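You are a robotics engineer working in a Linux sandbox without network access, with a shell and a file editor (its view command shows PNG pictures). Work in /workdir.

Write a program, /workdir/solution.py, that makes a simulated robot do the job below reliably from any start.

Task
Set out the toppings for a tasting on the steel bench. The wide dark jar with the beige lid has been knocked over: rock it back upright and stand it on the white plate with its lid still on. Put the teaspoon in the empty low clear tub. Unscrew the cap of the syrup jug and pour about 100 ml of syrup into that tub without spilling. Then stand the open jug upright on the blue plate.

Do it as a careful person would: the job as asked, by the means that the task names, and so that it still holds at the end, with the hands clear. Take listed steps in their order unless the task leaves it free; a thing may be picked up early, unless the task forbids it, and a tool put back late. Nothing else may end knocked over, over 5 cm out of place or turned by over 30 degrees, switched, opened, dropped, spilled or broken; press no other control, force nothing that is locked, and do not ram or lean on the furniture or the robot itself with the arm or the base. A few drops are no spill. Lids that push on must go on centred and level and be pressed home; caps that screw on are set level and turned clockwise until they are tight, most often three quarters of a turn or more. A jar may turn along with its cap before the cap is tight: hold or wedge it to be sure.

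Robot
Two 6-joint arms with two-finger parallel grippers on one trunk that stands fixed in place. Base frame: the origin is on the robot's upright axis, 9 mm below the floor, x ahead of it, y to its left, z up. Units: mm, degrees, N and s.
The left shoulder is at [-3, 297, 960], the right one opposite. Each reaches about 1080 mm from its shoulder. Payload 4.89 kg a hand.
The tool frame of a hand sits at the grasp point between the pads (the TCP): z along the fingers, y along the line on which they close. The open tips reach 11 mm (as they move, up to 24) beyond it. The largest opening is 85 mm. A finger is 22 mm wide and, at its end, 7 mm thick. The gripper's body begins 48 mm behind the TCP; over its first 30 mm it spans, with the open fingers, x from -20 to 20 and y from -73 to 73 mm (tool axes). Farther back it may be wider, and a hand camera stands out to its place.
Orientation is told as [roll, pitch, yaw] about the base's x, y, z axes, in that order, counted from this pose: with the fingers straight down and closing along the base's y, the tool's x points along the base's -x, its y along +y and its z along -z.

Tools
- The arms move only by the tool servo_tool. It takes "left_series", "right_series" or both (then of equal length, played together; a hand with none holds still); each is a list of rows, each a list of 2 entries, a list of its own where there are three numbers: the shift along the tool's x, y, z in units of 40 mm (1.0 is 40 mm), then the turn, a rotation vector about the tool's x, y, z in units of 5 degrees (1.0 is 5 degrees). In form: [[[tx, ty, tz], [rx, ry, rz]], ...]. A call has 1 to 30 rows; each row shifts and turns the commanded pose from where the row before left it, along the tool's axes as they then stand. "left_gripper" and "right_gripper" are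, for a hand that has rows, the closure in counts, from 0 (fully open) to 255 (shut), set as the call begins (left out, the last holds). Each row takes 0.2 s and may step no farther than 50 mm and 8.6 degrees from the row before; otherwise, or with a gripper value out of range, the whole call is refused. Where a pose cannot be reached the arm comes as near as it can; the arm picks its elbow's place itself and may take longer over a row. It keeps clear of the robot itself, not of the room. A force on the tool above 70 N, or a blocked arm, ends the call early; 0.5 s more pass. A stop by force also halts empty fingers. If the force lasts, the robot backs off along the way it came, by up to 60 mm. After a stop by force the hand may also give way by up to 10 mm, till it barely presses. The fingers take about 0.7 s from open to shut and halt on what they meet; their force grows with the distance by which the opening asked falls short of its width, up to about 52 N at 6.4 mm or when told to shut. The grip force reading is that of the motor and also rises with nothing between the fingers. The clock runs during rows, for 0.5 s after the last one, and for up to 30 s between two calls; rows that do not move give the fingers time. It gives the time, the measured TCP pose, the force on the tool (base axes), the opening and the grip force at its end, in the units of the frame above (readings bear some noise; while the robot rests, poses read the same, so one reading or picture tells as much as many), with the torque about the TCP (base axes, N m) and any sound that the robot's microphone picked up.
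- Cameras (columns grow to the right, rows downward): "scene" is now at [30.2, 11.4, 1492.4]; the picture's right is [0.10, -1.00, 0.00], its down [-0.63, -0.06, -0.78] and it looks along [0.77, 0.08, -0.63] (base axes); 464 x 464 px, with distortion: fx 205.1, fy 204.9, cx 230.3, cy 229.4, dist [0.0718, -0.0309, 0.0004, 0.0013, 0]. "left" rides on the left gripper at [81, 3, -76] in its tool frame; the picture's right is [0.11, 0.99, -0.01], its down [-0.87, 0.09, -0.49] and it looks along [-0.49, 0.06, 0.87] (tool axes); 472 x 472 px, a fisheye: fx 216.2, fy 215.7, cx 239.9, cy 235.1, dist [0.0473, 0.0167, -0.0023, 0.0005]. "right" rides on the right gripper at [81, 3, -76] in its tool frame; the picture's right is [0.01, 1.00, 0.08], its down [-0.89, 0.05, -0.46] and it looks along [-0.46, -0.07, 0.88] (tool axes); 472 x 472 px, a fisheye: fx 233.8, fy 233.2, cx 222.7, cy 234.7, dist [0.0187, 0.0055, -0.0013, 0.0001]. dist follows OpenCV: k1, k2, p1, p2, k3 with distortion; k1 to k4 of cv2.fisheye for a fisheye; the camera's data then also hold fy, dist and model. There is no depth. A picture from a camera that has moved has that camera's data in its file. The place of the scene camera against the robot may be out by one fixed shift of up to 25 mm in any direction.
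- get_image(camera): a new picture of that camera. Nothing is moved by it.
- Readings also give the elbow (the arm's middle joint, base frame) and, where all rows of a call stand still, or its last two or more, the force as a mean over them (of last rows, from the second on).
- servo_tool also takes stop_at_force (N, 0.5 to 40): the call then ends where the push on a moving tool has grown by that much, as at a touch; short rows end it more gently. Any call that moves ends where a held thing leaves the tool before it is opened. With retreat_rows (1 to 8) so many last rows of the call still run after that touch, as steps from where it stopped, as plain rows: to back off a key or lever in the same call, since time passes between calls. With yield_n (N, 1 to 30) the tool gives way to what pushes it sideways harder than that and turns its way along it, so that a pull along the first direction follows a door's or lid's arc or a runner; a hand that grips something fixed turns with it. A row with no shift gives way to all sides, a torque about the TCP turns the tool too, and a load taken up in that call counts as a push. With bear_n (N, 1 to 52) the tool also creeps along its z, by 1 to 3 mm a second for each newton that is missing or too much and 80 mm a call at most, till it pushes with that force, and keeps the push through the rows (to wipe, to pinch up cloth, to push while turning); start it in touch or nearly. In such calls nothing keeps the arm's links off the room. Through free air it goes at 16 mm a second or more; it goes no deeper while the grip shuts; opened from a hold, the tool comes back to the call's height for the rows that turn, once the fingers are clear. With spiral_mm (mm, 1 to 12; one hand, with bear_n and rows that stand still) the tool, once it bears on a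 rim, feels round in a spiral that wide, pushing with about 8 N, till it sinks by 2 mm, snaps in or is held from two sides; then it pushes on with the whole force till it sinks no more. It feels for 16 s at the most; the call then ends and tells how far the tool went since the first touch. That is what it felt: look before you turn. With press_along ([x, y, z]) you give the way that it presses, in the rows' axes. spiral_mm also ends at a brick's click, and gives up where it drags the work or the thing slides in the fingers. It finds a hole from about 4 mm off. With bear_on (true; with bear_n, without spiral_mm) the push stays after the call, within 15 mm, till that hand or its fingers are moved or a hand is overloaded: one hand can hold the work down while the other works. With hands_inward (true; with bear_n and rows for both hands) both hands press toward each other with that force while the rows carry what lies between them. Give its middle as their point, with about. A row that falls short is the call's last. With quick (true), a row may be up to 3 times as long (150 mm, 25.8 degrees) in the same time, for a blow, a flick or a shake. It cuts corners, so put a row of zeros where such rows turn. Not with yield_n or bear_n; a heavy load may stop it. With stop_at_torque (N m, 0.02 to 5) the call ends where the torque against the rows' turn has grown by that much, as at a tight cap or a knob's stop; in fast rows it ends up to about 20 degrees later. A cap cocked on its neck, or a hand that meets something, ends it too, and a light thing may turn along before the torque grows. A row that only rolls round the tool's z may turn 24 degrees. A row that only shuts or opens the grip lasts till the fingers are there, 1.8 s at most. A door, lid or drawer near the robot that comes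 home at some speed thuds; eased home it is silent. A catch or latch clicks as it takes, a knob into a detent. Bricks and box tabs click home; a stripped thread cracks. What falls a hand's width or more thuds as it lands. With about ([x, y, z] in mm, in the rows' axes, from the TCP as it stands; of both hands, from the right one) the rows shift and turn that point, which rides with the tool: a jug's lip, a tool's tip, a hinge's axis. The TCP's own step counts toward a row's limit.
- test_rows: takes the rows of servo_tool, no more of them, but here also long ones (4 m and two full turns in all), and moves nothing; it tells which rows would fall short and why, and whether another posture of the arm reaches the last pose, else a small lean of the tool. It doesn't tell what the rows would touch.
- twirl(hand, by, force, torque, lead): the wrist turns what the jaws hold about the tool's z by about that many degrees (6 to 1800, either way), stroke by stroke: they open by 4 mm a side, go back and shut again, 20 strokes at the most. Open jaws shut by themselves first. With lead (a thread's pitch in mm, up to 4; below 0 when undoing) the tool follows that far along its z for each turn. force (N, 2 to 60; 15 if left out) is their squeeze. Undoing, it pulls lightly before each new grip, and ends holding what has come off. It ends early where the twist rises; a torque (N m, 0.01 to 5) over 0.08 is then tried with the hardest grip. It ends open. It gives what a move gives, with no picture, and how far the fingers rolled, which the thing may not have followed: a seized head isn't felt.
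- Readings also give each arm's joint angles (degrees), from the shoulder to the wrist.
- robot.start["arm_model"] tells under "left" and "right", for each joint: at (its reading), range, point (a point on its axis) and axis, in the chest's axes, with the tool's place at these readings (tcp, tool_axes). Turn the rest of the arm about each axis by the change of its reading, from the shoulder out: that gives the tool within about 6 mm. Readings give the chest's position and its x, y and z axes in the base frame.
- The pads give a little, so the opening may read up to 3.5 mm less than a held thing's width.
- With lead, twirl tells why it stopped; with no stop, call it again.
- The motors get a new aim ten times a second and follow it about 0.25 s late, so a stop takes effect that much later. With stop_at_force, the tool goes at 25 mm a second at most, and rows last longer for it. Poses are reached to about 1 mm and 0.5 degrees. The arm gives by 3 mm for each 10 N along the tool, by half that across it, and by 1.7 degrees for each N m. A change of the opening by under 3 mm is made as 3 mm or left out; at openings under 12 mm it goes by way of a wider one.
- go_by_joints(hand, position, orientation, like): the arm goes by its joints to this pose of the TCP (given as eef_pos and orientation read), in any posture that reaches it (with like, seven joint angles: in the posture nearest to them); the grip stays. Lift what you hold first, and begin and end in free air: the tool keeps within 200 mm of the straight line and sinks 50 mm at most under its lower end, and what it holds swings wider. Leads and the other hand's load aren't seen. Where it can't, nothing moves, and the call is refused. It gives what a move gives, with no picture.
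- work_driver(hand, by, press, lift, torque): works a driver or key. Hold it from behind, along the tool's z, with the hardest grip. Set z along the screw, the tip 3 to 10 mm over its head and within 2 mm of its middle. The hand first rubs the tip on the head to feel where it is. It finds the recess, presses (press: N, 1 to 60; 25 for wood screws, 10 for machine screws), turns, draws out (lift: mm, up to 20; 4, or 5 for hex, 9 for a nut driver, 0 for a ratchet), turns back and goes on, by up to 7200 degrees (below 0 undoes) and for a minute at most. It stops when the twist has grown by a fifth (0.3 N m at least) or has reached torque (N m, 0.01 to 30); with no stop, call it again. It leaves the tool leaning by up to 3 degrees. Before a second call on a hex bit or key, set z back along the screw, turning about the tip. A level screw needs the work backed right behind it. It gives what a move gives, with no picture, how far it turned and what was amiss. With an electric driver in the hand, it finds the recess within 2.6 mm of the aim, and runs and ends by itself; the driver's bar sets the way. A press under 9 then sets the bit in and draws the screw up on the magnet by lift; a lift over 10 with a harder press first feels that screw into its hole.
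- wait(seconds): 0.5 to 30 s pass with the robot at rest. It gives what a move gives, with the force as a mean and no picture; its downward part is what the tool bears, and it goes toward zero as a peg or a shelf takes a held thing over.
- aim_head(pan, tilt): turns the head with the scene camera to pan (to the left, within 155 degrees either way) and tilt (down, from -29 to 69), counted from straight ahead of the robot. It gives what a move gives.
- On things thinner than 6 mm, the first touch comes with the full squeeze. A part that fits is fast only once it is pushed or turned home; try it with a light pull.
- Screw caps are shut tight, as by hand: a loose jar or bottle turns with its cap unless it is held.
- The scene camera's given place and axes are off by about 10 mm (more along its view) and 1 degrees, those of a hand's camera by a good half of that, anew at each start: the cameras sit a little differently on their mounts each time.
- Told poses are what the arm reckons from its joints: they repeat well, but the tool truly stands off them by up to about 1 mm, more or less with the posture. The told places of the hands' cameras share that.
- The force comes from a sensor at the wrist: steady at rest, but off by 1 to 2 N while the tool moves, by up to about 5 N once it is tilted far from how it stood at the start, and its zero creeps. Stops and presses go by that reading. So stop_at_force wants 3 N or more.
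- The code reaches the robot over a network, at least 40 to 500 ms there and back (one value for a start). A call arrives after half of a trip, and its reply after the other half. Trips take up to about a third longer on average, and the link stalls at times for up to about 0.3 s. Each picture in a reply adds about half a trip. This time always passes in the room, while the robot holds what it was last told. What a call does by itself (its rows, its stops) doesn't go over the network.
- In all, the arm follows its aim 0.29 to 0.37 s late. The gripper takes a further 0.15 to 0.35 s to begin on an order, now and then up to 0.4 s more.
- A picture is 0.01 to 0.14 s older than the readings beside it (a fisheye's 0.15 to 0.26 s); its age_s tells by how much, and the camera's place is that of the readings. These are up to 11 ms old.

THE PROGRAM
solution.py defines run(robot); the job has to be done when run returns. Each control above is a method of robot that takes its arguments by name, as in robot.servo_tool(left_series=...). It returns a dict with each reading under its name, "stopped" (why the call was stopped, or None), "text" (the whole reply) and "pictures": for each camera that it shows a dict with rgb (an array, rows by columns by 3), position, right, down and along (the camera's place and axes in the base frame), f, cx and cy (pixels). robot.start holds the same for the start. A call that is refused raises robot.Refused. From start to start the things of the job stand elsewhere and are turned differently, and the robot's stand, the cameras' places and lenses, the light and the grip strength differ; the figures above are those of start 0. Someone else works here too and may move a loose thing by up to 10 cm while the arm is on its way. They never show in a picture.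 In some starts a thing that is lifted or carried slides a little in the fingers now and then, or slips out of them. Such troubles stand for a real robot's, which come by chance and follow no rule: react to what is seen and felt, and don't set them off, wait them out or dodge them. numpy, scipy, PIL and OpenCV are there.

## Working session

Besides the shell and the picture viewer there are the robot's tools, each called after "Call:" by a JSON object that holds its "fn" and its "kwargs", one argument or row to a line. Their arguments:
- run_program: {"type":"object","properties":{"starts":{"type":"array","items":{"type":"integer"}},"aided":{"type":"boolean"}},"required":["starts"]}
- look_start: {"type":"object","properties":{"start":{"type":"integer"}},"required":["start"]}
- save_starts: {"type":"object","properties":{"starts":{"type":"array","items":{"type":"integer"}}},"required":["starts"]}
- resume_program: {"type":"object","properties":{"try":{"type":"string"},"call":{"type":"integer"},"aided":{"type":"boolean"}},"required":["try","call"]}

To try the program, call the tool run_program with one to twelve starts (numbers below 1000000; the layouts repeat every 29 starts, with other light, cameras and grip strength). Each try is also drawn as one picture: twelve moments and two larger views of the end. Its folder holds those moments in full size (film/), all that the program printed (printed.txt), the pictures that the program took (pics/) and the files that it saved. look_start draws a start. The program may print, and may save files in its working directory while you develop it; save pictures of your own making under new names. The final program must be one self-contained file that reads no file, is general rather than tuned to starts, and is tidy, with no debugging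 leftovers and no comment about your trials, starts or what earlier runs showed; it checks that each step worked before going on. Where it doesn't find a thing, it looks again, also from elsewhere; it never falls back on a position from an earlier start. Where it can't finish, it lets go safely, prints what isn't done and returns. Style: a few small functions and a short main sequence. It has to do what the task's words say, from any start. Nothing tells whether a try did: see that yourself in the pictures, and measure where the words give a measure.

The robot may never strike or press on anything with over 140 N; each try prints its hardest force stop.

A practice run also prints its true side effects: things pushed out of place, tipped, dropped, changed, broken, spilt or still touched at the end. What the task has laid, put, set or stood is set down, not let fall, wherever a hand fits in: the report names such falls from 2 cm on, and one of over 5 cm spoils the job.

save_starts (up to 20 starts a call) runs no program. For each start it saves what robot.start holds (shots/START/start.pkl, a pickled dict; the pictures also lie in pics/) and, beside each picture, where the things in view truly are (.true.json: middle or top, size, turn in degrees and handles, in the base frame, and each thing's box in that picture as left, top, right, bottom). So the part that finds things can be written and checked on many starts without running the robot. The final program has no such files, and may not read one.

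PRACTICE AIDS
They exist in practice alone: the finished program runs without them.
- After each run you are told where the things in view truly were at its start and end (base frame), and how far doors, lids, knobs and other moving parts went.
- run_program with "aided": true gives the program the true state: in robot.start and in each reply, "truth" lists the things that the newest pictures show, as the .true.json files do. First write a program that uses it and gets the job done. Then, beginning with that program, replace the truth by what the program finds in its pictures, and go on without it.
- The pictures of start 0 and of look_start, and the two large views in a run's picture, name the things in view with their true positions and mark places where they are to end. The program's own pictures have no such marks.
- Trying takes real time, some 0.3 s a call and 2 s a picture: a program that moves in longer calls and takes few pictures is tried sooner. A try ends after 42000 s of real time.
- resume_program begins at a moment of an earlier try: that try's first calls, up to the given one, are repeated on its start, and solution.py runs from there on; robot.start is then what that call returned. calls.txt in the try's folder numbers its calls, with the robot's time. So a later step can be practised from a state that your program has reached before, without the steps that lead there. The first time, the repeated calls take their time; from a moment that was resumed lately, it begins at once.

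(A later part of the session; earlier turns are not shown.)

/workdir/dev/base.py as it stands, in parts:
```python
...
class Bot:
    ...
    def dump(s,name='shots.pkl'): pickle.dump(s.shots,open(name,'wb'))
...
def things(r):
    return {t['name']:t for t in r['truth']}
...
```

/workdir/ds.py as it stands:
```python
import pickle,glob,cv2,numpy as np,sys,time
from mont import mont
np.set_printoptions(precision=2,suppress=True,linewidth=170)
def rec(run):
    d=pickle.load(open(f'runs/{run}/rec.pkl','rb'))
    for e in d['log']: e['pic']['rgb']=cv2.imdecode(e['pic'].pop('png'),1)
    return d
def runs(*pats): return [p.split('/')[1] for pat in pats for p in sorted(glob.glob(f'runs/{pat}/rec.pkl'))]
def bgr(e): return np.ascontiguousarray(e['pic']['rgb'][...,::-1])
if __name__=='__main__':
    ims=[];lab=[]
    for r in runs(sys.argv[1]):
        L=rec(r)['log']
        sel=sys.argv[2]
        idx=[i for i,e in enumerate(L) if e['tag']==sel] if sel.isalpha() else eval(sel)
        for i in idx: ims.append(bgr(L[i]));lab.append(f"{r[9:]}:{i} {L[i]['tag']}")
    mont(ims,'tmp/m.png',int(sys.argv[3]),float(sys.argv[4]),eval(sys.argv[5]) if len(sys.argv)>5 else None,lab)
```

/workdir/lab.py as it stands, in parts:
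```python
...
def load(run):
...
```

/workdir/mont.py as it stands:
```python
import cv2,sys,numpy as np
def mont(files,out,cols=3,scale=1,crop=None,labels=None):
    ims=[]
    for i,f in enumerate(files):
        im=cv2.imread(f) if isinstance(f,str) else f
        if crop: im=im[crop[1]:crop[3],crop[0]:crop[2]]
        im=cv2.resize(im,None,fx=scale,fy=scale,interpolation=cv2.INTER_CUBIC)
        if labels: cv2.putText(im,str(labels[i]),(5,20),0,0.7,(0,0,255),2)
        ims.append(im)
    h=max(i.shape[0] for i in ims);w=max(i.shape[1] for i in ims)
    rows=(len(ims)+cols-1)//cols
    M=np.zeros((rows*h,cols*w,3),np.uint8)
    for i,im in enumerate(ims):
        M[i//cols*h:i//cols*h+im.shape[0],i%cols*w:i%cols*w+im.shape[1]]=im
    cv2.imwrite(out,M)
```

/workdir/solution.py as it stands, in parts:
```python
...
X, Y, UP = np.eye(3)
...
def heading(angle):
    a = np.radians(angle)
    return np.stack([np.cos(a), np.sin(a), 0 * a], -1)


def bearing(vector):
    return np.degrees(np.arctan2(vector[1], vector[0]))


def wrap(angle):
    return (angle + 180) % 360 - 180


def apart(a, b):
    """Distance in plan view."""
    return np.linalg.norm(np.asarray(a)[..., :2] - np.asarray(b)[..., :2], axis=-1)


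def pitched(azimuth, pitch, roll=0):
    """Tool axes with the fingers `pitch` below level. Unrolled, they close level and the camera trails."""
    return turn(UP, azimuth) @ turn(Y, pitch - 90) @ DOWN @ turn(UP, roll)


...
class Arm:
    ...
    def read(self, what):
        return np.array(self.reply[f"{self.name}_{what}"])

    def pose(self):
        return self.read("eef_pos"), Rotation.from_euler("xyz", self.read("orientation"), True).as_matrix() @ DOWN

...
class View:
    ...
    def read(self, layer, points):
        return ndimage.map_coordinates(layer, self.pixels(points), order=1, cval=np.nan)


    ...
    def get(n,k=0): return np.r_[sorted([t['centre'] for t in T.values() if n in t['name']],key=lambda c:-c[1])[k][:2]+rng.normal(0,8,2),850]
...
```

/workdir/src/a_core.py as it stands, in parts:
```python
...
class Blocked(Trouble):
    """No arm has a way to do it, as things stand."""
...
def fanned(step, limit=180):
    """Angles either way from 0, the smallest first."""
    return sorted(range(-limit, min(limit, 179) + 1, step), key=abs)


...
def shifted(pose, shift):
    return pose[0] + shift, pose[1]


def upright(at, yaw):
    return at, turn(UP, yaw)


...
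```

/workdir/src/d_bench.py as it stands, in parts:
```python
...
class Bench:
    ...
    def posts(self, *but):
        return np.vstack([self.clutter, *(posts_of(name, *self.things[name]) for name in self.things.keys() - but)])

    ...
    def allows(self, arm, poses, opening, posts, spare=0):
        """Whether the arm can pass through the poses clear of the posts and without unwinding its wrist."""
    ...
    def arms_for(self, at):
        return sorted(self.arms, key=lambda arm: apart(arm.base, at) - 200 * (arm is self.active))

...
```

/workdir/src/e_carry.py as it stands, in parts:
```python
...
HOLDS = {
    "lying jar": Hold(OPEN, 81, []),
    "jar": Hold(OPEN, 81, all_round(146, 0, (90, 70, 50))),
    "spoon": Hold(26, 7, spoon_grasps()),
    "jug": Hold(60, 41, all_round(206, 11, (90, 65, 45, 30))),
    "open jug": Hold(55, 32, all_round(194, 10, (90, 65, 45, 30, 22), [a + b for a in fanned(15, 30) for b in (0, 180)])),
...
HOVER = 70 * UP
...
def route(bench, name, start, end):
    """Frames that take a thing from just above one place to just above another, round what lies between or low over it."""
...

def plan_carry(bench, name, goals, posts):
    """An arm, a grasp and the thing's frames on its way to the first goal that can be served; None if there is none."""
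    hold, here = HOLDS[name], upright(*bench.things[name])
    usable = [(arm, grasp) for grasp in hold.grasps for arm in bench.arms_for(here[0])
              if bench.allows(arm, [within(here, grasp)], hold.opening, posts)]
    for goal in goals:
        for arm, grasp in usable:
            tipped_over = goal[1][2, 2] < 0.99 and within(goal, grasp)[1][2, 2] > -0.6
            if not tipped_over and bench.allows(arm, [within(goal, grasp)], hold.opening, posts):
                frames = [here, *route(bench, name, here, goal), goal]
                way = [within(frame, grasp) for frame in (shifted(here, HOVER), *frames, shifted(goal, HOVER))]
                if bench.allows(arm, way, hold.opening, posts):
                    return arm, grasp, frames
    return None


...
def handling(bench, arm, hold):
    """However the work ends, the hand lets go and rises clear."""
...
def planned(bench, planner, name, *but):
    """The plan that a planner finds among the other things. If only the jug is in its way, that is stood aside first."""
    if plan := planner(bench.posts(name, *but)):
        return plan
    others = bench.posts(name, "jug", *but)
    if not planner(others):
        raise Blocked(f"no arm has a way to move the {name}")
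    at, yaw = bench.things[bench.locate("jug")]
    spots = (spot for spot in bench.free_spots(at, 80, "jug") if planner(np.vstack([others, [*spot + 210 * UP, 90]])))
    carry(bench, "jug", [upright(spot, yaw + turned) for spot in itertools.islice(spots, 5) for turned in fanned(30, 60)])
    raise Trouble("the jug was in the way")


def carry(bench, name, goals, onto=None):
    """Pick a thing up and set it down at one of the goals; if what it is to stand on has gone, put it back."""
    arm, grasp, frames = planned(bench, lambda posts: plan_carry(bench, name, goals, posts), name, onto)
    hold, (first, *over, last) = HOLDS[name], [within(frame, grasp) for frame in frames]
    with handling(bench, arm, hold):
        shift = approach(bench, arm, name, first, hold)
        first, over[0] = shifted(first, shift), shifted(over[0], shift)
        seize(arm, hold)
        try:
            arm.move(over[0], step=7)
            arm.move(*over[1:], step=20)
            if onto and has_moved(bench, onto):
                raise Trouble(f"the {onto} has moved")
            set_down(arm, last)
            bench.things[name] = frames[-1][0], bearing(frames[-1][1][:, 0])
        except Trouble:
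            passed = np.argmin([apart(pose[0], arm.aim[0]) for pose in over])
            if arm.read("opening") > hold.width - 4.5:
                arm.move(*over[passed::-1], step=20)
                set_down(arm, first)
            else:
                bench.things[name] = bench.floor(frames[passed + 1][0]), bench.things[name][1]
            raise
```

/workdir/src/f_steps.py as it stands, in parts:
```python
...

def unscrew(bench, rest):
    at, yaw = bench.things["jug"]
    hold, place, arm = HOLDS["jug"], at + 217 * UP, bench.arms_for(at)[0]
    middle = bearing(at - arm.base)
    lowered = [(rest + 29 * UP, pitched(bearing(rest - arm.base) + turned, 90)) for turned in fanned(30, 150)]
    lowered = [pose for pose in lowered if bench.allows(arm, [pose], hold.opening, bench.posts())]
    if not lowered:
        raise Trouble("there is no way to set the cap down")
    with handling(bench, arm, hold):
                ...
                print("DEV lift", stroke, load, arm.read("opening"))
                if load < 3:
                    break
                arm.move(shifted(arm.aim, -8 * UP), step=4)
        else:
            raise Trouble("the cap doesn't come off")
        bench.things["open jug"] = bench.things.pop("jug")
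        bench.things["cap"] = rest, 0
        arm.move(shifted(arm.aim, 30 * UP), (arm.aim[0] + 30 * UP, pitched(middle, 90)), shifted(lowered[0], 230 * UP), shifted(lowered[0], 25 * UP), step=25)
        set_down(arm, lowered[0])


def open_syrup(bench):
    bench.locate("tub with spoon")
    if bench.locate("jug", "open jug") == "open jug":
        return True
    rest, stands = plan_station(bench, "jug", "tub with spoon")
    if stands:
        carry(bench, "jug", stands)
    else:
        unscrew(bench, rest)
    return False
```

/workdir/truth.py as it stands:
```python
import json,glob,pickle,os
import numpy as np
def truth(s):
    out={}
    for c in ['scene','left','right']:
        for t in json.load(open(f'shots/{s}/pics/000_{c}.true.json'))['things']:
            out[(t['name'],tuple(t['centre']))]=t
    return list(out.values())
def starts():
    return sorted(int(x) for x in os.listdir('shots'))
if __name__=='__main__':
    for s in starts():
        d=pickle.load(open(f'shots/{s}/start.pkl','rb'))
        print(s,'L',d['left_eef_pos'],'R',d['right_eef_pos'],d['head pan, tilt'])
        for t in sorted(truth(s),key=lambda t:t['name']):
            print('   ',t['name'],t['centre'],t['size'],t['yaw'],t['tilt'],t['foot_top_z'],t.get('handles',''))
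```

```bash
cd /workdir && python3 - <<'EOF'
s=open('src/e_carry.py').read()
s=s.replace('''    carry(bench, "jug", [upright(spot, yaw + turned) for spot in itertools.islice(spots, 5) for turned in fanned(30, 60)])
''','''    goals = [upright(spot, yaw + turned) for spot in itertools.islice(spots, 12) for turned in fanned(30, 30)]
    carry(bench, "jug", lowest_first(bench, "jug", goals))
''')
s=s.replace('''def plan_carry''','''def lowest_first(bench, name, goals):
    return sorted(goals, key=lambda goal: route(bench, name, upright(*bench.things[name]), goal)[0][0][2] > bench.level + 40)


def plan_carry''')
open('src/e_carry.py','w').write(s)
s=open('src/f_steps.py').read()
a=s.index("def unscrew(");b=s.index("    with handling(bench, arm, hold):\n        place = place +")
s=s[:a]+'''def plan_unscrew(bench, rest):
    """An arm that can work on the cap from above, and its pose for setting the cap down."""
    at, _ = bench.things["jug"]
    for arm, turned in itertools.product(bench.arms_for(at), fanned(30, 150)):
        on_jug = at + 217 * UP + HOVER, pitched(bearing(at - arm.base), 90)
        on_bench = rest + 29 * UP, pitched(bearing(rest - arm.base) + turned, 90)
        if bench.allows(arm, [on_jug, shifted(on_bench, 220 * UP), on_bench], HOLDS["jug"].opening, bench.posts()):
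            return arm, on_bench
    raise Blocked("no arm has a way to set the cap down")


def unscrew(bench, rest):
    arm, on_bench = plan_unscrew(bench, rest)
    hold, place = HOLDS["jug"], bench.things["jug"][0] + 217 * UP
    middle = bearing(place - arm.base)
'''+s[b:]
s=s.replace("shifted(lowered[0], 230 * UP), shifted(lowered[0], 25 * UP)","shifted(on_bench, 220 * UP), shifted(on_bench, 25 * UP)").replace("lowered[0]","on_bench")
s=s.replace('carry(bench, "jug", stands)','carry(bench, "jug", lowest_first(bench, "jug", stands))')
open('src/f_steps.py','w').write(s)
EOF
cat > build.sh <<'EOF'
#!/bin/sh
cd /workdir; cat src/*.py "$@" dev/rec.py > solution.py; python3 -m py_compile solution.py
EOF
chmod +x build.sh
cat > dev/rec.py <<'EOF'


# ---- development only: record every picture with the truth
import pickle as _pickle, builtins as _bi
np.set_printoptions(precision=1, suppress=True, linewidth=170)
_run = run
def print(*a, **k): _bi.print(f"[{REC.n} t{REC.last['time_s']:.0f} p{len(REC.log)-1}]", *a, flush=True, **k)
class _Rec:
    def __init__(s, robot):
        s.__dict__.update(_r=robot, log=[], last=robot.start, tag='', n=0, states={}, calls=[])
    def __getattr__(s, name):
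        f = getattr(s._r, name)
        if name in ('start', 'Refused'): return f
        def g(**k):
            r = f(**k); s.n += 1
            if name == 'get_image':
                c = dict(r['pictures'][k['camera']]); c['png'] = cv2.imencode('.png', c.pop('rgb'))[1]
                s.log.append(dict(pic=c, cam=k['camera'], truth=r.get('truth'), tag=s.tag, call=s.n,
                                  reply={a: b for a, b in s.last.items() if a not in ('pictures', 'text', 'truth', 'arm_model')}))
            else:
                s.last = r
                s.calls.append((s.n, {a: b for a, b in r.items() if a not in ('pictures', 'text', 'truth', 'arm_model')}))
                if r['stopped']: print('STOP', r['stopped'][:110])
                for key in r:
                    if 'reach' in key or 'sound' in key or 'hear' in key: print('NOTE', key, str(r[key])[:150])
            return r
        return g
def _tagged(owner, name, tag, after=None):
    f = owner[name] if isinstance(owner, dict) else getattr(owner, name)
    def g(*a, **k):
        old, REC.tag = REC.tag, tag(*a)
        try: r = f(*a, **k)
        finally: REC.tag = old
        if after: after(r, *a)
        return r
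    if isinstance(owner, dict): owner[name] = g
    else: setattr(owner, name, g)
def _true(name):
    key = {'lying jar': 'spread jar', 'jar': 'spread jar', 'jug': 'syrup jug', 'open jug': 'syrup jug', 'cap': 'jug cap', 'spoon': 'teaspoon'}.get(name, 'side plate' if 'plate' in name else 'portion tub')
    for t in REC.log[-1]['truth'] or []:
        if key in t['name']:
            c = np.array([*t['centre'][:2], t['foot_top_z'][0]]); yaw = t['yaw']
            if name == 'lying jar': yaw = yaw % 180 - 90
            yield c + heading(yaw) * {'lying jar': -70, 'jug': -4, 'open jug': -4, 'spoon': 47}.get(name, 0), yaw, t['tilt']
def _confirmed(r, bench, names, *a):
    if r is None: return print('NOT SEEN', names, a)
    at, yaw = bench.things[r]
    t = min(_true(r), key=lambda t: apart(t[0], at), default=None)
    print('see', r, at, round(yaw), *(['err', at - t[0], round(wrap(yaw - t[1])) if r in ('jug', 'open jug', 'spoon', 'lying jar') else '', 'tilt', t[2]] if t else []))
_tagged(Bench, 'confirm', lambda b, names, name, *a: name, _confirmed)
_tagged(Bench, 'survey', lambda *a: 'survey')
_tagged(Bench, 'feel_level', lambda *a: '', lambda r, b: print('level', r, [t[0][2] for t in _true('tub')]))
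_tagged(globals(), 'approach', lambda b, arm, name, pose, *a: (print('approach', name, arm.name, 'pitch', round(np.degrees(np.arcsin(-pose[1][2, 2].clip(-1, 1))))), 'hover ' + name)[1])
_tagged(globals(), 'has_moved', lambda b, name: 'target ' + name)
_tagged(globals(), 'seize', lambda *a: '', lambda r, arm, *a: print('grip', arm.read('opening'), arm.read('grasp_force')))
_tagged(globals(), 'persist', lambda step, b, *a: (print('=====', step.__name__), REC.states.update({REC.n: _pickle.dumps(({k: v for k, v in b.__dict__.items() if k not in ('robot', 'arms', 'active')}, b.active.name, [{k: v for k, v in a.__dict__.items() if k not in ('robot', 'reply')} for a in b.arms]))}), step.__name__)[2])
def run(robot):
    global REC
    REC = _Rec(robot)
    try: _run(REC)
    finally:
        _pickle.dump(dict(start=robot.start, log=REC.log[:60], states=REC.states, calls=REC.calls), open('rec.pkl', 'wb'))
        for k in range(60, len(REC.log), 60): _pickle.dump(REC.log[k:k + 60], open(f'rec{k:03d}.pkl', 'wb'))
EOF
python3 - <<'EOF'
s=open('/workdir/ds.py').read()
s=s.replace("    for e in d['log']: e['pic']","    for f in sorted(glob.glob(f'runs/{run}/rec[0-9]*.pkl')): d['log']+=pickle.load(open(f,'rb'))\n    for e in d['log']: e['pic']")
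s=s.replace("if e['tag']==sel] if sel.isalpha()","if e['tag']==sel] if sel.replace(' ','').replace('_','').isalpha()")
open('/workdir/ds.py','w').write(s)
EOF
./build.sh; python3 plan_test.py "[0]" | grep -E "FAIL| of |jug>\(. p.. h1[0-9][0-9]"
```

```text
0 3 1s jug>(l p90 h14 d88) rock(l p65) jar>whi(l p90 h34 d330) spoon>tub(r p90 h75 d512) jug>(l p90 h14 d175) FAIL no arm has a way to set the cap down
0 6 2s jug>(l p65 h106 d177) rock(l p55) jar>whi(l p70 h34 d279) spoon>tub(r p90 h75 d219) jug>(r p90 h14 d37) unscrew pour(r az-88 p100 d131) open jug>blu(r p45 h34 d294) 
0 24 1s jug>(r p90 h106 d67) rock(r p85) jar>whi(r p90 h34 d162) spoon>tub(r p90 h75 d260) jug>(r p90 h34 d333) unscrew pour(r az82 p100 d137) open jug>blu(r p90 h34 d198) 
0 37 1s jug>(r p90 h106 d136) rock(l p65) jar>whi(l p90 h34 d347) spoon>tub(r p75 h75 d153) jug>(r p90 h14 d77) unscrew pour(r az-42 p100 d131) open jug>blu(r p65 h34 d213) 
1 of 32
```

Call:
{"fn": "run_program", "kwargs": {
  "starts": [0,2],
  "aided": true
}}

```text
start 0: the program crashed; ended at 185 s after 98 calls; force stops 0; side effects: none; picture: runs/032_start0/film.png
truly, at the start (base frame, mm): hazelnut spread jar middle [774.0, 168.0, 904.0], turned 95.0 degrees; side plate middle [765.0, 332.0, 869.0], turned -107.0 degrees; maple syrup jug middle [760.0, -9.0, 961.0], turned -146.0 degrees; portion tub middle [716.0, -272.0, 889.0], turned 53.0 degrees; side plate middle [1022.0, 15.0, 869.0], turned -164.0 degrees; teaspoon middle [948.0, -385.0, 866.0], turned 100.0 degrees
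truly, at the end (base frame, mm): hazelnut spread jar middle [774.0, 168.0, 904.0], turned 95.0 degrees; side plate middle [765.0, 332.0, 869.0], turned -107.0 degrees; maple syrup jug middle [760.0, -9.0, 961.0], turned -146.0 degrees; portion tub middle [716.0, -272.0, 889.0], turned 53.0 degrees; side plate middle [1022.0, 15.0, 869.0], turned -164.0 degrees; teaspoon middle [948.0, -385.0, 866.0], turned 100.0 degrees; jug cap middle [763.0, -7.0, 1057.0], turned -96.0 degrees
truly, parts that move: sample drawer slides from 0 (shut) to 360 (open) mm: 0 at the start, 0 to 0 on the way, 0 at the end; shop scale tare button slides from 0 (shut) to 2 (open) mm: -0 at the start, -0 to -0 on the way, -0 at the end; sealer time dial turns from 0 (shut) to 180 (open) degrees: 0 at the start, 0 to 0 on the way, 0 at the end; sealer arm turns from 0 (shut) to 20 (open) degrees: -0 at the start, -0 to -0 on the way, -0 at the end; label printer lid turns from 0 (shut) to 100 (open) degrees: -0 at the start, -0 to -0 on the way, -0 at the end; sweets key slides from 0 (shut) to 2 (open) mm: -0 at the start, -0 to -0 on the way, -0 at the end; print key slides from 0 (shut) to 2 (open) mm: -0 at the start, -0 to -0 on the way, -0 at the end; pastry key slides from 0 (shut) to 2 (open) mm: -0 at the start, -0 to -0 on the way, -0 at the end
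[20 t37 p5] see jug [760.9  -8.4 850. ] 216 err [-2.4 -1.7 -9. ] 2 tilt 0
[23 t43 p6] see lying jar [712.3 161.8 850. ] 6 err [ 8.  -0.1 -2. ] 1 tilt 90
[27 t54 p7] see white plate [778.2 331.1 850. ] 0 err [13.2 -0.9 -9. ]  tilt 0
[30 t59 p8] see blue plate [1028.8   16.9  850. ] 0 err [ 6.8  1.9 -9. ]  tilt 0
[34 t72 p9] see spoon [ 946.7 -338.3  850. ] 98 err [ 6.9  0.4 -9. ] -2 tilt 0
[37 t76 p10] NOT SEEN ['tub'] ('tub', array([ 723.2, -279. ,  850. ]))
[40 t83 p11] NOT SEEN ['tub'] ('tub', array([1189.2, -328.4,  850. ]))
[44 t94 p12] NOT SEEN ['tub'] ('tub', array([955.6, 832.8, 850. ]))
[63 t122 p18] NOT SEEN ['tub'] ('tub', array([ 722.2, -285. ,  850. ]))
[67 t130 p19] NOT SEEN ['tub'] ('tub', array([1236.9, -374.7,  850. ]))
[70 t135 p20] NOT SEEN ['tub'] ('tub', array([1197.3, -325. ,  850. ]))
[91 t173 p26] NOT SEEN ['tub'] ('tub', array([850.8, 830.6, 850. ]))
[94 t176 p27] NOT SEEN ['tub'] ('tub', array([958.8, 841.7, 850. ]))
[98 t185 p28] NOT SEEN ['tub'] ('tub', array([ 724. , -261.4,  850. ]))
Traceback (most recent call last):
  File "solution.py", line 1115, in run
    try: _run(REC)
         ~~~~^^^^^
  File "solution.py", line 1053, in run
    bench.take_stock()
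    ~~~~~~~~~~~~~~~~^^
  File "solution.py", line 650, in take_stock
    self.hunt(names, views)
    ~~~~~~~~~^^^^^^^^^^^^^^
  File "solution.py", line 592, in hunt
    raise Lost(f"the {names[0]} is nowhere to be seen")
<run_path>.Lost: the tub is nowhere to be seen

start 2: the program crashed; ended at 393 s after 196 calls; force stops 0; side effects: none; picture: runs/032_start2/film.png
truly, at the start (base frame, mm): hazelnut spread jar middle [847.0, 104.0, 893.0], turned 92.0 degrees; side plate middle [810.0, 309.0, 857.0], turned -172.0 degrees; maple syrup jug middle [680.0, 95.0, 949.0], turned 94.0 degrees; portion tub middle [679.0, -362.0, 877.0], turned 46.0 degrees; side plate middle [981.0, -124.0, 857.0], turned -167.0 degrees; teaspoon middle [797.0, -397.0, 854.0], turned 47.0 degrees; jug cap middle [681.0, 92.0, 1045.0], turned 141.0 degrees; jar lid middle [777.0, 101.0, 893.0], turned 92.0 degrees
truly, at the end (base frame, mm): hazelnut spread jar middle [810.0, 308.0, 930.0], turned 37.0 degrees; side plate middle [811.0, 309.0, 857.0], turned -172.0 degrees; maple syrup jug middle [726.0, -87.0, 949.0], turned 101.0 degrees; portion tub middle [679.0, -362.0, 877.0], turned 46.0 degrees; side plate middle [981.0, -124.0, 857.0], turned -167.0 degrees; teaspoon middle [797.0, -397.0, 854.0], turned 47.0 degrees; shop scale tare button middle [1082.0, 409.0, 911.0], slid to -0.0 (shut 0.0, open 2.0); jar lid middle [810.0, 308.0, 1000.0], turned 39.0 degrees; shop scale middle [1229.0, 460.0, 1057.0], turned -93.0 degrees; print key middle [1109.0, 706.0, 886.0], slid to -0.0 (shut 0.0, open 2.0); sweets key middle [1111.0, 740.0, 886.0], slid to -0.0 (shut 0.0, open 2.0); unpriced strudel tray middle [997.0, 765.0, 868.0], turned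 -91.0 degrees; label printer lid middle [1259.0, 749.0, 981.0], turned to -0.0 degrees (shut 0.0, open 100.0); pastry key middle [1113.0, 775.0, 886.0], slid to -0.0 (shut 0.0, open 2.0); label roll middle [1072.0, 69.0, 883.0], turned 86.0 degrees; label printer middle [1212.0, 751.0, 912.0], turned -93.0 degrees
truly, parts that move: sample drawer slides from 0 (shut) to 360 (open) mm: 0 at the start, 0 to 0 on the way, 0 at the end; shop scale tare button slides from 0 (shut) to 2 (open) mm: -0 at the start, -0 to -0 on the way, -0 at the end; sealer time dial turns from 0 (shut) to 180 (open) degrees: 0 at the start, 0 to 0 on the way, 0 at the end; sealer arm turns from 0 (shut) to 20 (open) degrees: -0 at the start, -0 to -0 on the way, -0 at the end; ticket drawer slides from 0 (shut) to 360 (open) mm: 0 at the start, 0 to 0 on the way, 0 at the end; label printer lid turns from 0 (shut) to 100 (open) degrees: -0 at the start, -0 to -0 on the way, -0 at the end; print key slides from 0 (shut) to 2 (open) mm: -0 at the start, -0 to -0 on the way, -0 at the end; sweets key slides from 0 (shut) to 2 (open) mm: -0 at the start, -0 to -0 on the way, -0 at the end
h lying jar left pitch 65
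[77 t163 p17] DEV hover lying jar 0.5 [-2.7  0.6  0. ]
[81 t170 p17] grip 81.5 20.4
[88 t185 p18] see white plate [809.8 306.2 852.9] 0 err [-0.2 -2.8  5.9]  tilt 0
[91 t190 p19] see jar [876.8 109.2 846.9] 0 err [-0.2 -0.8 -0.1]  tilt 0
[91 t190 p19] approach jar left pitch 70
[94 t196 p20] DEV hover jar 0.8 [ 0.9 -0.9  0. ]
[98 t203 p20] grip 80.9 20.5
[102 t209 p21] DEV target white plate 0.05 [-65.8 114.1   0. ]
[110 t222 p22] NOT SEEN ('white plate',) ('white plate', array([809.8, 306.2, 852.9]), 0)
[113 t226 p23] NOT SEEN ('white plate',) ('white plate', array([809.8, 306.2, 852.9]), 35)
[116 t232 p24] NOT SEEN ('white plate',) ('white plate', array([809.8, 306.2, 852.9]), -35)
[136 t269 p30] NOT SEEN ('white plate',) ('white plate', array([1143. ,  555.1,  846.9]))
[140 t281 p31] NOT SEEN ('white plate',) ('white plate', array([1103.7, -695.2,  846.9]))
[144 t292 p32] NOT SEEN ('white plate',) ('white plate', array([812.2, 301.3, 846.9]))
[163 t323 p38] NOT SEEN ('white plate',) ('white plate', array([1100.8, -706.2,  846.9]))
[167 t334 p39] NOT SEEN ('white plate',) ('white plate', array([1133.1,  411.1,  846.9]))
[170 t342 p40] NOT SEEN ('white plate',) ('white plate', array([1142.3,  550.8,  846.9]))
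[190 t381 p46] NOT SEEN ('white plate',) ('white plate', array([1163.1,  574.9,  846.9]))
[193 t387 p47] NOT SEEN ('white plate',) ('white plate', array([730.2, 390. , 846.9]))
[196 t392 p48] NOT SEEN ('white plate',) ('white plate', array([1140.8,  487.2,  846.9]))
Traceback (most recent call last):
  File "solution.py", line 1115, in run
    try: _run(REC)
         ~~~~^^^^^
  File "solution.py", line 1055, in run
    persist(step, bench)
    ~~~~~~~^^^^^^^^^^^^^
  File "solution.py", line 1087, in g
    try: r = f(*a, **k)
             ~^^^^^^^^^
  File "solution.py", line 1042, in persist
    if step(bench):
       ~~~~^^^^^^^
  File "solution.py", line 859, in stand_jar
    bench.locate("white plate")
    ~~~~~~~~~~~~^^^^^^^^^^^^^^^
  File "solution.py", line 600, in locate
    return self.hunt(names, self.survey())
           ~~~~~~~~~^^^^^^^^^^^^^^^^^^^^^^
  File "solution.py", line 592, in hunt
    raise Lost(f"the {names[0]} is nowhere to be seen")
<run_path>.Lost: the white plate is nowhere to be seen
```

```bash
cd /workdir && wc -l src/*.py dev/rec.py lab.py ds.py && cat src/a_core.py src/b_view.py
```

```text
  191 src/a_core.py
   78 src/b_view.py
  187 src/c_find.py
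  198 src/d_bench.py
  156 src/e_carry.py
  224 src/f_steps.py
   21 src/z_main.py
   63 dev/rec.py
   43 lab.py
   18 ds.py
 1179 total
"""Set out the tasting: jar onto the white plate, spoon into the tub, 100 ml of syrup, jug onto the blue plate.

Lengths are mm, angles degrees, places in the base frame. A pose is a pair (TCP, 3x3 tool axes).
"""
import itertools
from contextlib import contextmanager
from dataclasses import dataclass
from typing import Callable

import cv2
import numpy as np
from scipy.spatial.transform import Rotation

X, Y, UP = np.eye(3)
DOWN = np.diag([-1.0, 1.0, -1.0])
STILL = [[0, 0, 0], [0, 0, 0]]
JOINT_RANGE = np.array([[-120, 120], [-60, 100], [7, 158], [-60, 265], [15, 145], [-172, 172]])
HAND_BALLS = [[0, 0, -95, 42], [0, 0, -160, 45], [0, 0, -242, 65], [75, 0, -95, 32]]
WRIST_AT_ZERO = np.array([[-1.0, 0, 0], [0, 0, -1], [0, -1, 0]])
OPEN = 85                   # the widest opening of the fingers
SHUT_TIPS = 24              # how far the shut fingers reach beyond the TCP
PARKED = [350, 550, 1250]   # where the left hand waits; the right one opposite
OVERHEAD = 260              # a hand this high over the bench clears all that stands on it
USUAL_BENCH_HEIGHT = 850    # only to aim the first pictures; the true height is felt
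PLATE_FLOOR = 6


class Trouble(Exception):
    """A step did not work out."""


class Blocked(Trouble):
    """No arm has a way to do it, as things stand."""


class Lost(Trouble):
    """Trying again won't help."""


# ---------------------------------------------------------------- geometry

def turn(axis, angle):
    return cv2.Rodrigues(np.asarray(axis, float) * np.radians(angle))[0]


def heading(angle):
    a = np.radians(angle)
    return np.stack([np.cos(a), np.sin(a), 0 * a], -1)


def bearing(vector):
    return np.degrees(np.arctan2(vector[1], vector[0]))


def wrap(angle):
    return (angle + 180) % 360 - 180


def fanned(step, limit=180):
    """Angles either way from 0, the smallest first."""
    return sorted(range(-limit, min(limit, 179) + 1, step), key=abs)


def apart(a, b):
    """Distance in plan view."""
    return np.linalg.norm(np.asarray(a)[..., :2] - np.asarray(b)[..., :2], axis=-1)


def pitched(azimuth, pitch, roll=0):
    """Tool axes with the fingers `pitch` below level. Unrolled, they close level and the camera trails."""
    return turn(UP, azimuth) @ turn(Y, pitch - 90) @ DOWN @ turn(UP, roll)


def holding(point, axes, ahead):
    """The pose that has `point` so far ahead of the TCP."""
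    return point - ahead * axes[:, 2], axes


def shifted(pose, shift):
    return pose[0] + shift, pose[1]


def upright(at, yaw):
    return at, turn(UP, yaw)


def within(frame, pose):
    """A pose given in a thing's own frame, put in the base frame."""
    return frame[0] + frame[1] @ pose[0], frame[1] @ pose[1]


# ---------------------------------------------------------------- arms

class Arm:
    def __init__(self, robot, name):
        self.robot, self.name, self.reply = robot, name, robot.start
        self.mirror = np.diag([1.0, 1 if name == "left" else -1, 1])
        self.base = self.mirror @ [60, 420, 960]
        self.aim = self.pose()
        self.lens = self.aim[1].T @ (robot.start["pictures"][name]["position"] - self.aim[0])
        self.lens_error = np.zeros(3)

    def read(self, what):
        return np.array(self.reply[f"{self.name}_{what}"])

    def pose(self):
        return self.read("eef_pos"), Rotation.from_euler("xyz", self.read("orientation"), True).as_matrix() @ DOWN

    def forward(self, q):
        swing, hand = turn(UP, -q[0]), turn(Y, q[1] + q[2] - q[3])
        wrist = 425 * turn(Y, q[1]) @ UP + 392 * turn(Y, q[1] + q[2]) @ UP + 100 * hand @ X - 134 * Y
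        axes = swing @ hand @ turn(X, q[4]) @ turn(Y, q[5]) @ WRIST_AT_ZERO
        return self.base + self.mirror @ (swing @ wrist + 242 * axes[:, 2]), self.mirror @ axes @ self.mirror

    def joints(self, pose, slack=0):
        """Joint angles for a pose, elbow up and wrist unflipped, or None if it is out of reach."""
        axes = self.mirror @ pose[1] @ self.mirror
        wrist = self.mirror @ (pose[0] - self.base) - 242 * axes[:, 2]
        out = np.sqrt(max(wrist[:2] @ wrist[:2] - 134 ** 2, 0))
        swing = bearing(wrist) + bearing([out, 134])
        m = turn(UP, -swing) @ axes @ WRIST_AT_ZERO.T
        hand = bearing([m[2, 1], m[0, 1]])
        out, up = np.array([out, wrist[2]]) - 100 * heading(-hand)[:2]
        elbow = np.degrees(np.arccos(np.clip((out ** 2 + up ** 2 - 425 ** 2 - 392 ** 2) / (2 * 425 * 392), -1, 1)))
        shoulder = bearing([up, out]) - bearing(425 * X + 392 * heading(elbow))
        q = np.array([-swing, shoulder, elbow, wrap(shoulder + elbow - hand - 104) + 104,
                      np.degrees(np.arccos(np.clip(m[1, 1], -1, 1))), bearing([-m[1, 2], m[1, 0]])])
        return q if np.all((q >= JOINT_RANGE[:, 0] - slack) & (q <= JOINT_RANGE[:, 1] + slack)) else None

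    def balls(self, q, opening):
        """Spheres (x, y, z, radius) that enclose the hand, the wrist and the forearm."""
        place, axes = self.forward(q)
        finger = np.array([[0, opening / 2 + 6, 10, 13], [0, opening / 2 + 12, -20, 17], [0, 50, -60, 25]])
        hand = np.vstack([finger, finger * [1, -1, 1, 1], HAND_BALLS])
        hand[:, :3] = place + hand[:, :3] @ axes.T
        elbow, forearm = 425 * turn(Y, q[1]) @ UP, 392 * turn(Y, q[1] + q[2]) @ UP
        arm = elbow + [0.5 * forearm, 0.75 * forearm, forearm, forearm - 134 * Y]
        return np.vstack([hand, np.c_[self.base + arm @ (self.mirror @ turn(UP, -q[0])).T, [50, 50, 65, 65]]])

    def send(self, rows, **options):
        self.reply = self.robot.servo_tool(**{f"{self.name}_series": rows}, **options)

    def follow(self, poses, step=40, swing=7, **options):
        """Go straight from pose to pose. Returns why the robot stopped early, or None."""
        rows, (place, axes) = [], self.aim
        for goal, goal_axes in poses:
            spin = Rotation.from_matrix(axes.T @ goal_axes).as_rotvec(degrees=True)
            count = int(max(np.linalg.norm(goal - place) / step, np.linalg.norm(spin) / swing)) + 1
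            for _ in range(count):
                rows.append([(axes.T @ (goal - place) / count / 40).tolist(), (spin / count / 5).tolist()])
                axes = axes @ turn(spin, 1 / count)
            place = goal
        self.aim = poses[-1]
        for first in range(0, len(rows), 30):
            self.send(rows[first:first + 30], **options)
            why = self.reply["stopped"] or next((key for key in self.reply if "out of reach" in key), None)
            if why:
                self.aim = self.pose()
                return why
        return None

    def move(self, *poses, **options):
        why = self.follow(poses, **options)
        if why:
            raise Trouble(f"the {self.name} arm {why}")

    def lifted(self, q, height):
        """The joint angles with the shoulder raised till all of the hand and wrist is that high."""
        while (self.balls(q, OPEN) @ [0, 0, 1, -1]).min() < height and q[1] > JOINT_RANGE[1, 0]:
            q = q - [0, 1, 0, 1, 0, 0]
        return q

    def travel(self, pose, height):
        """Swing the arm to a pose by its joints, passing at that height at least."""
        start, end = self.joints(self.aim, slack=90), self.joints(pose)
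        if end is None:
            raise Trouble(f"a place is out of the {self.name} arm's reach")
        stops = [start, self.lifted(start, height), self.lifted(end, height), end]
        self.move(*[self.forward(q) for a, b in zip(stops, stops[1:])
                    for q in np.linspace(a, b, int(np.ceil(abs(b - a).max() / 12)) + 1)[1:]], pose, step=48, swing=8)

    def grip(self, opening):
        """Drive the fingers toward an opening and return the one they reach."""
        self.send([STILL], **{f"{self.name}_gripper": int(round(255 - 3 * opening))})
        return float(self.read("opening"))

    def push(self):
        """The upward force on the tool at rest."""
        self.send([STILL] * 2)
        self.reply = self.robot.wait(seconds=1)
        return self.read("mean force")[2]


# ---------------------------------------------------------------- pictures

def grid(*axes):
    return np.array(list(itertools.product(*axes)), float)


def climb(score, start, steps, halvings=3):
    """Pattern search for the maximum of a score that takes many candidates at once."""
    best, steps = np.array(start, float), np.array(steps, float)
    pattern = grid(*[(0, -1, 1)] * len(best))
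    for _ in range(40):
        values = score(best + pattern * steps)
        best += pattern[values.argmax()] * steps
        if values.argmax() == 0:
            if halvings == 0:
                break
            steps, halvings = steps / 2, halvings - 1
    return best, values.max()


class View:
    """A picture of a hand camera, split into layers that can be read at points in space."""

    def __init__(self, picture, pose, lens_error):
        self.picture, self.pose = picture, pose
        self.eye = picture["position"] + pose[1] @ lens_error
        self.axes = np.array([picture["right"], picture["down"], picture["along"]])
        r, g, b = cv2.split(np.log(cv2.GaussianBlur(picture["rgb"].astype(np.float32), (0, 0), 0.7) + 8))
        self.grey, self.red, self.yellow, self.blue = (r + g + b) / 3, r - g, g - b, b - r
        self.beige = np.exp(-((self.yellow - 0.42) / 0.25) ** 2 - ((self.red - 0.15) / 0.2) ** 2) * (self.grey > 3.7)
        self.lines = cv2.morphologyEx(self.grey, cv2.MORPH_TOPHAT, np.ones((7, 7)))
        bend = abs(self.grey - cv2.GaussianBlur(self.grey, (0, 0), 1.5))
        self.grain = np.log(cv2.GaussianBlur(bend, (0, 0), 1) + 0.004)
        self.grain -= np.median(self.grain[(self.grey > 4.3) & (self.grey < 5.5)])
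        self.bare = np.float32((self.grain < 0.7) & (np.hypot(self.red, self.yellow) < 0.3) & (self.grey > 3.7))

    def pixels(self, points):
        c = self.picture
        x, y, z = np.tensordot(self.axes, points - self.eye, (1, -1)).astype(np.float32)
        off_axis = np.hypot(x, y) + 1e-6
        angle = np.arctan2(off_axis, z)
        scale = angle * np.polyval(np.float32([*c["dist"][::-1], 1]), np.minimum(angle, 1.5) ** 2) / off_axis
        return np.float32(x * scale * c["f"] + c["cx"]), np.float32(y * scale * c["fy"] + c["cy"])

    def read(self, layer, points):
        """The layer's values where the points appear; NaN outside the picture."""
        columns, rows = self.pixels(points.reshape(-1, *points.shape[-2:]))
        return cv2.remap(layer, columns, rows, cv2.INTER_LINEAR, borderValue=np.nan).reshape(points.shape[:-1])

    def contrast(self, layer, inside, outside, full):
        """From -1 to 1: how far the layer is higher at the inside points than at their outside partners."""
        return np.nan_to_num(np.tanh((self.read(layer, inside) - self.read(layer, outside)) / full)).mean(-1)

    def edge(self, layer, points, outward, full):
        return self.contrast(layer, points - outward, points + outward, full)


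def pad_edges():
    """Pairs of points, light side and dark side, along the edges of the open finger pads in the tool frame."""
    edges = [((11, 43.7, -24), (11, 43.7, 6), Y), ((11, 48.8, -24), (11, 48.8, -1), -Y),
             ((11, 45, -26.3), (11, 48, -26.3), UP), ((-7, 42.5, 11), (7, 42.5, 11), UP),
             ((-11, 42.5, -22), (-11, 42.5, 8), -Y)]
    pairs = np.concatenate([[np.linspace(a, b, 8) + side * light for side in (1, -1)] for a, b, light in edges], 1)
    return np.concatenate([pairs, pairs * [1, -1, 1]], 1)


def lens_error(view):
    """How far the camera sits from its given place, in tool axes, found from where it sees the open fingers."""
    place, axes = view.pose

    def score(shifts):
        light, dark = place + (pad_edges()[:, None] - shifts[:, None]) @ axes.T
        return view.contrast(view.grey, light, dark, 1)

    shifts = grid(np.arange(-15, 16, 1.5), np.arange(-15, 16, 1), np.arange(-27, 28, 1.5))
    return climb(score, shifts[score(shifts).argmax()], [1, 1, 1])[0]
```

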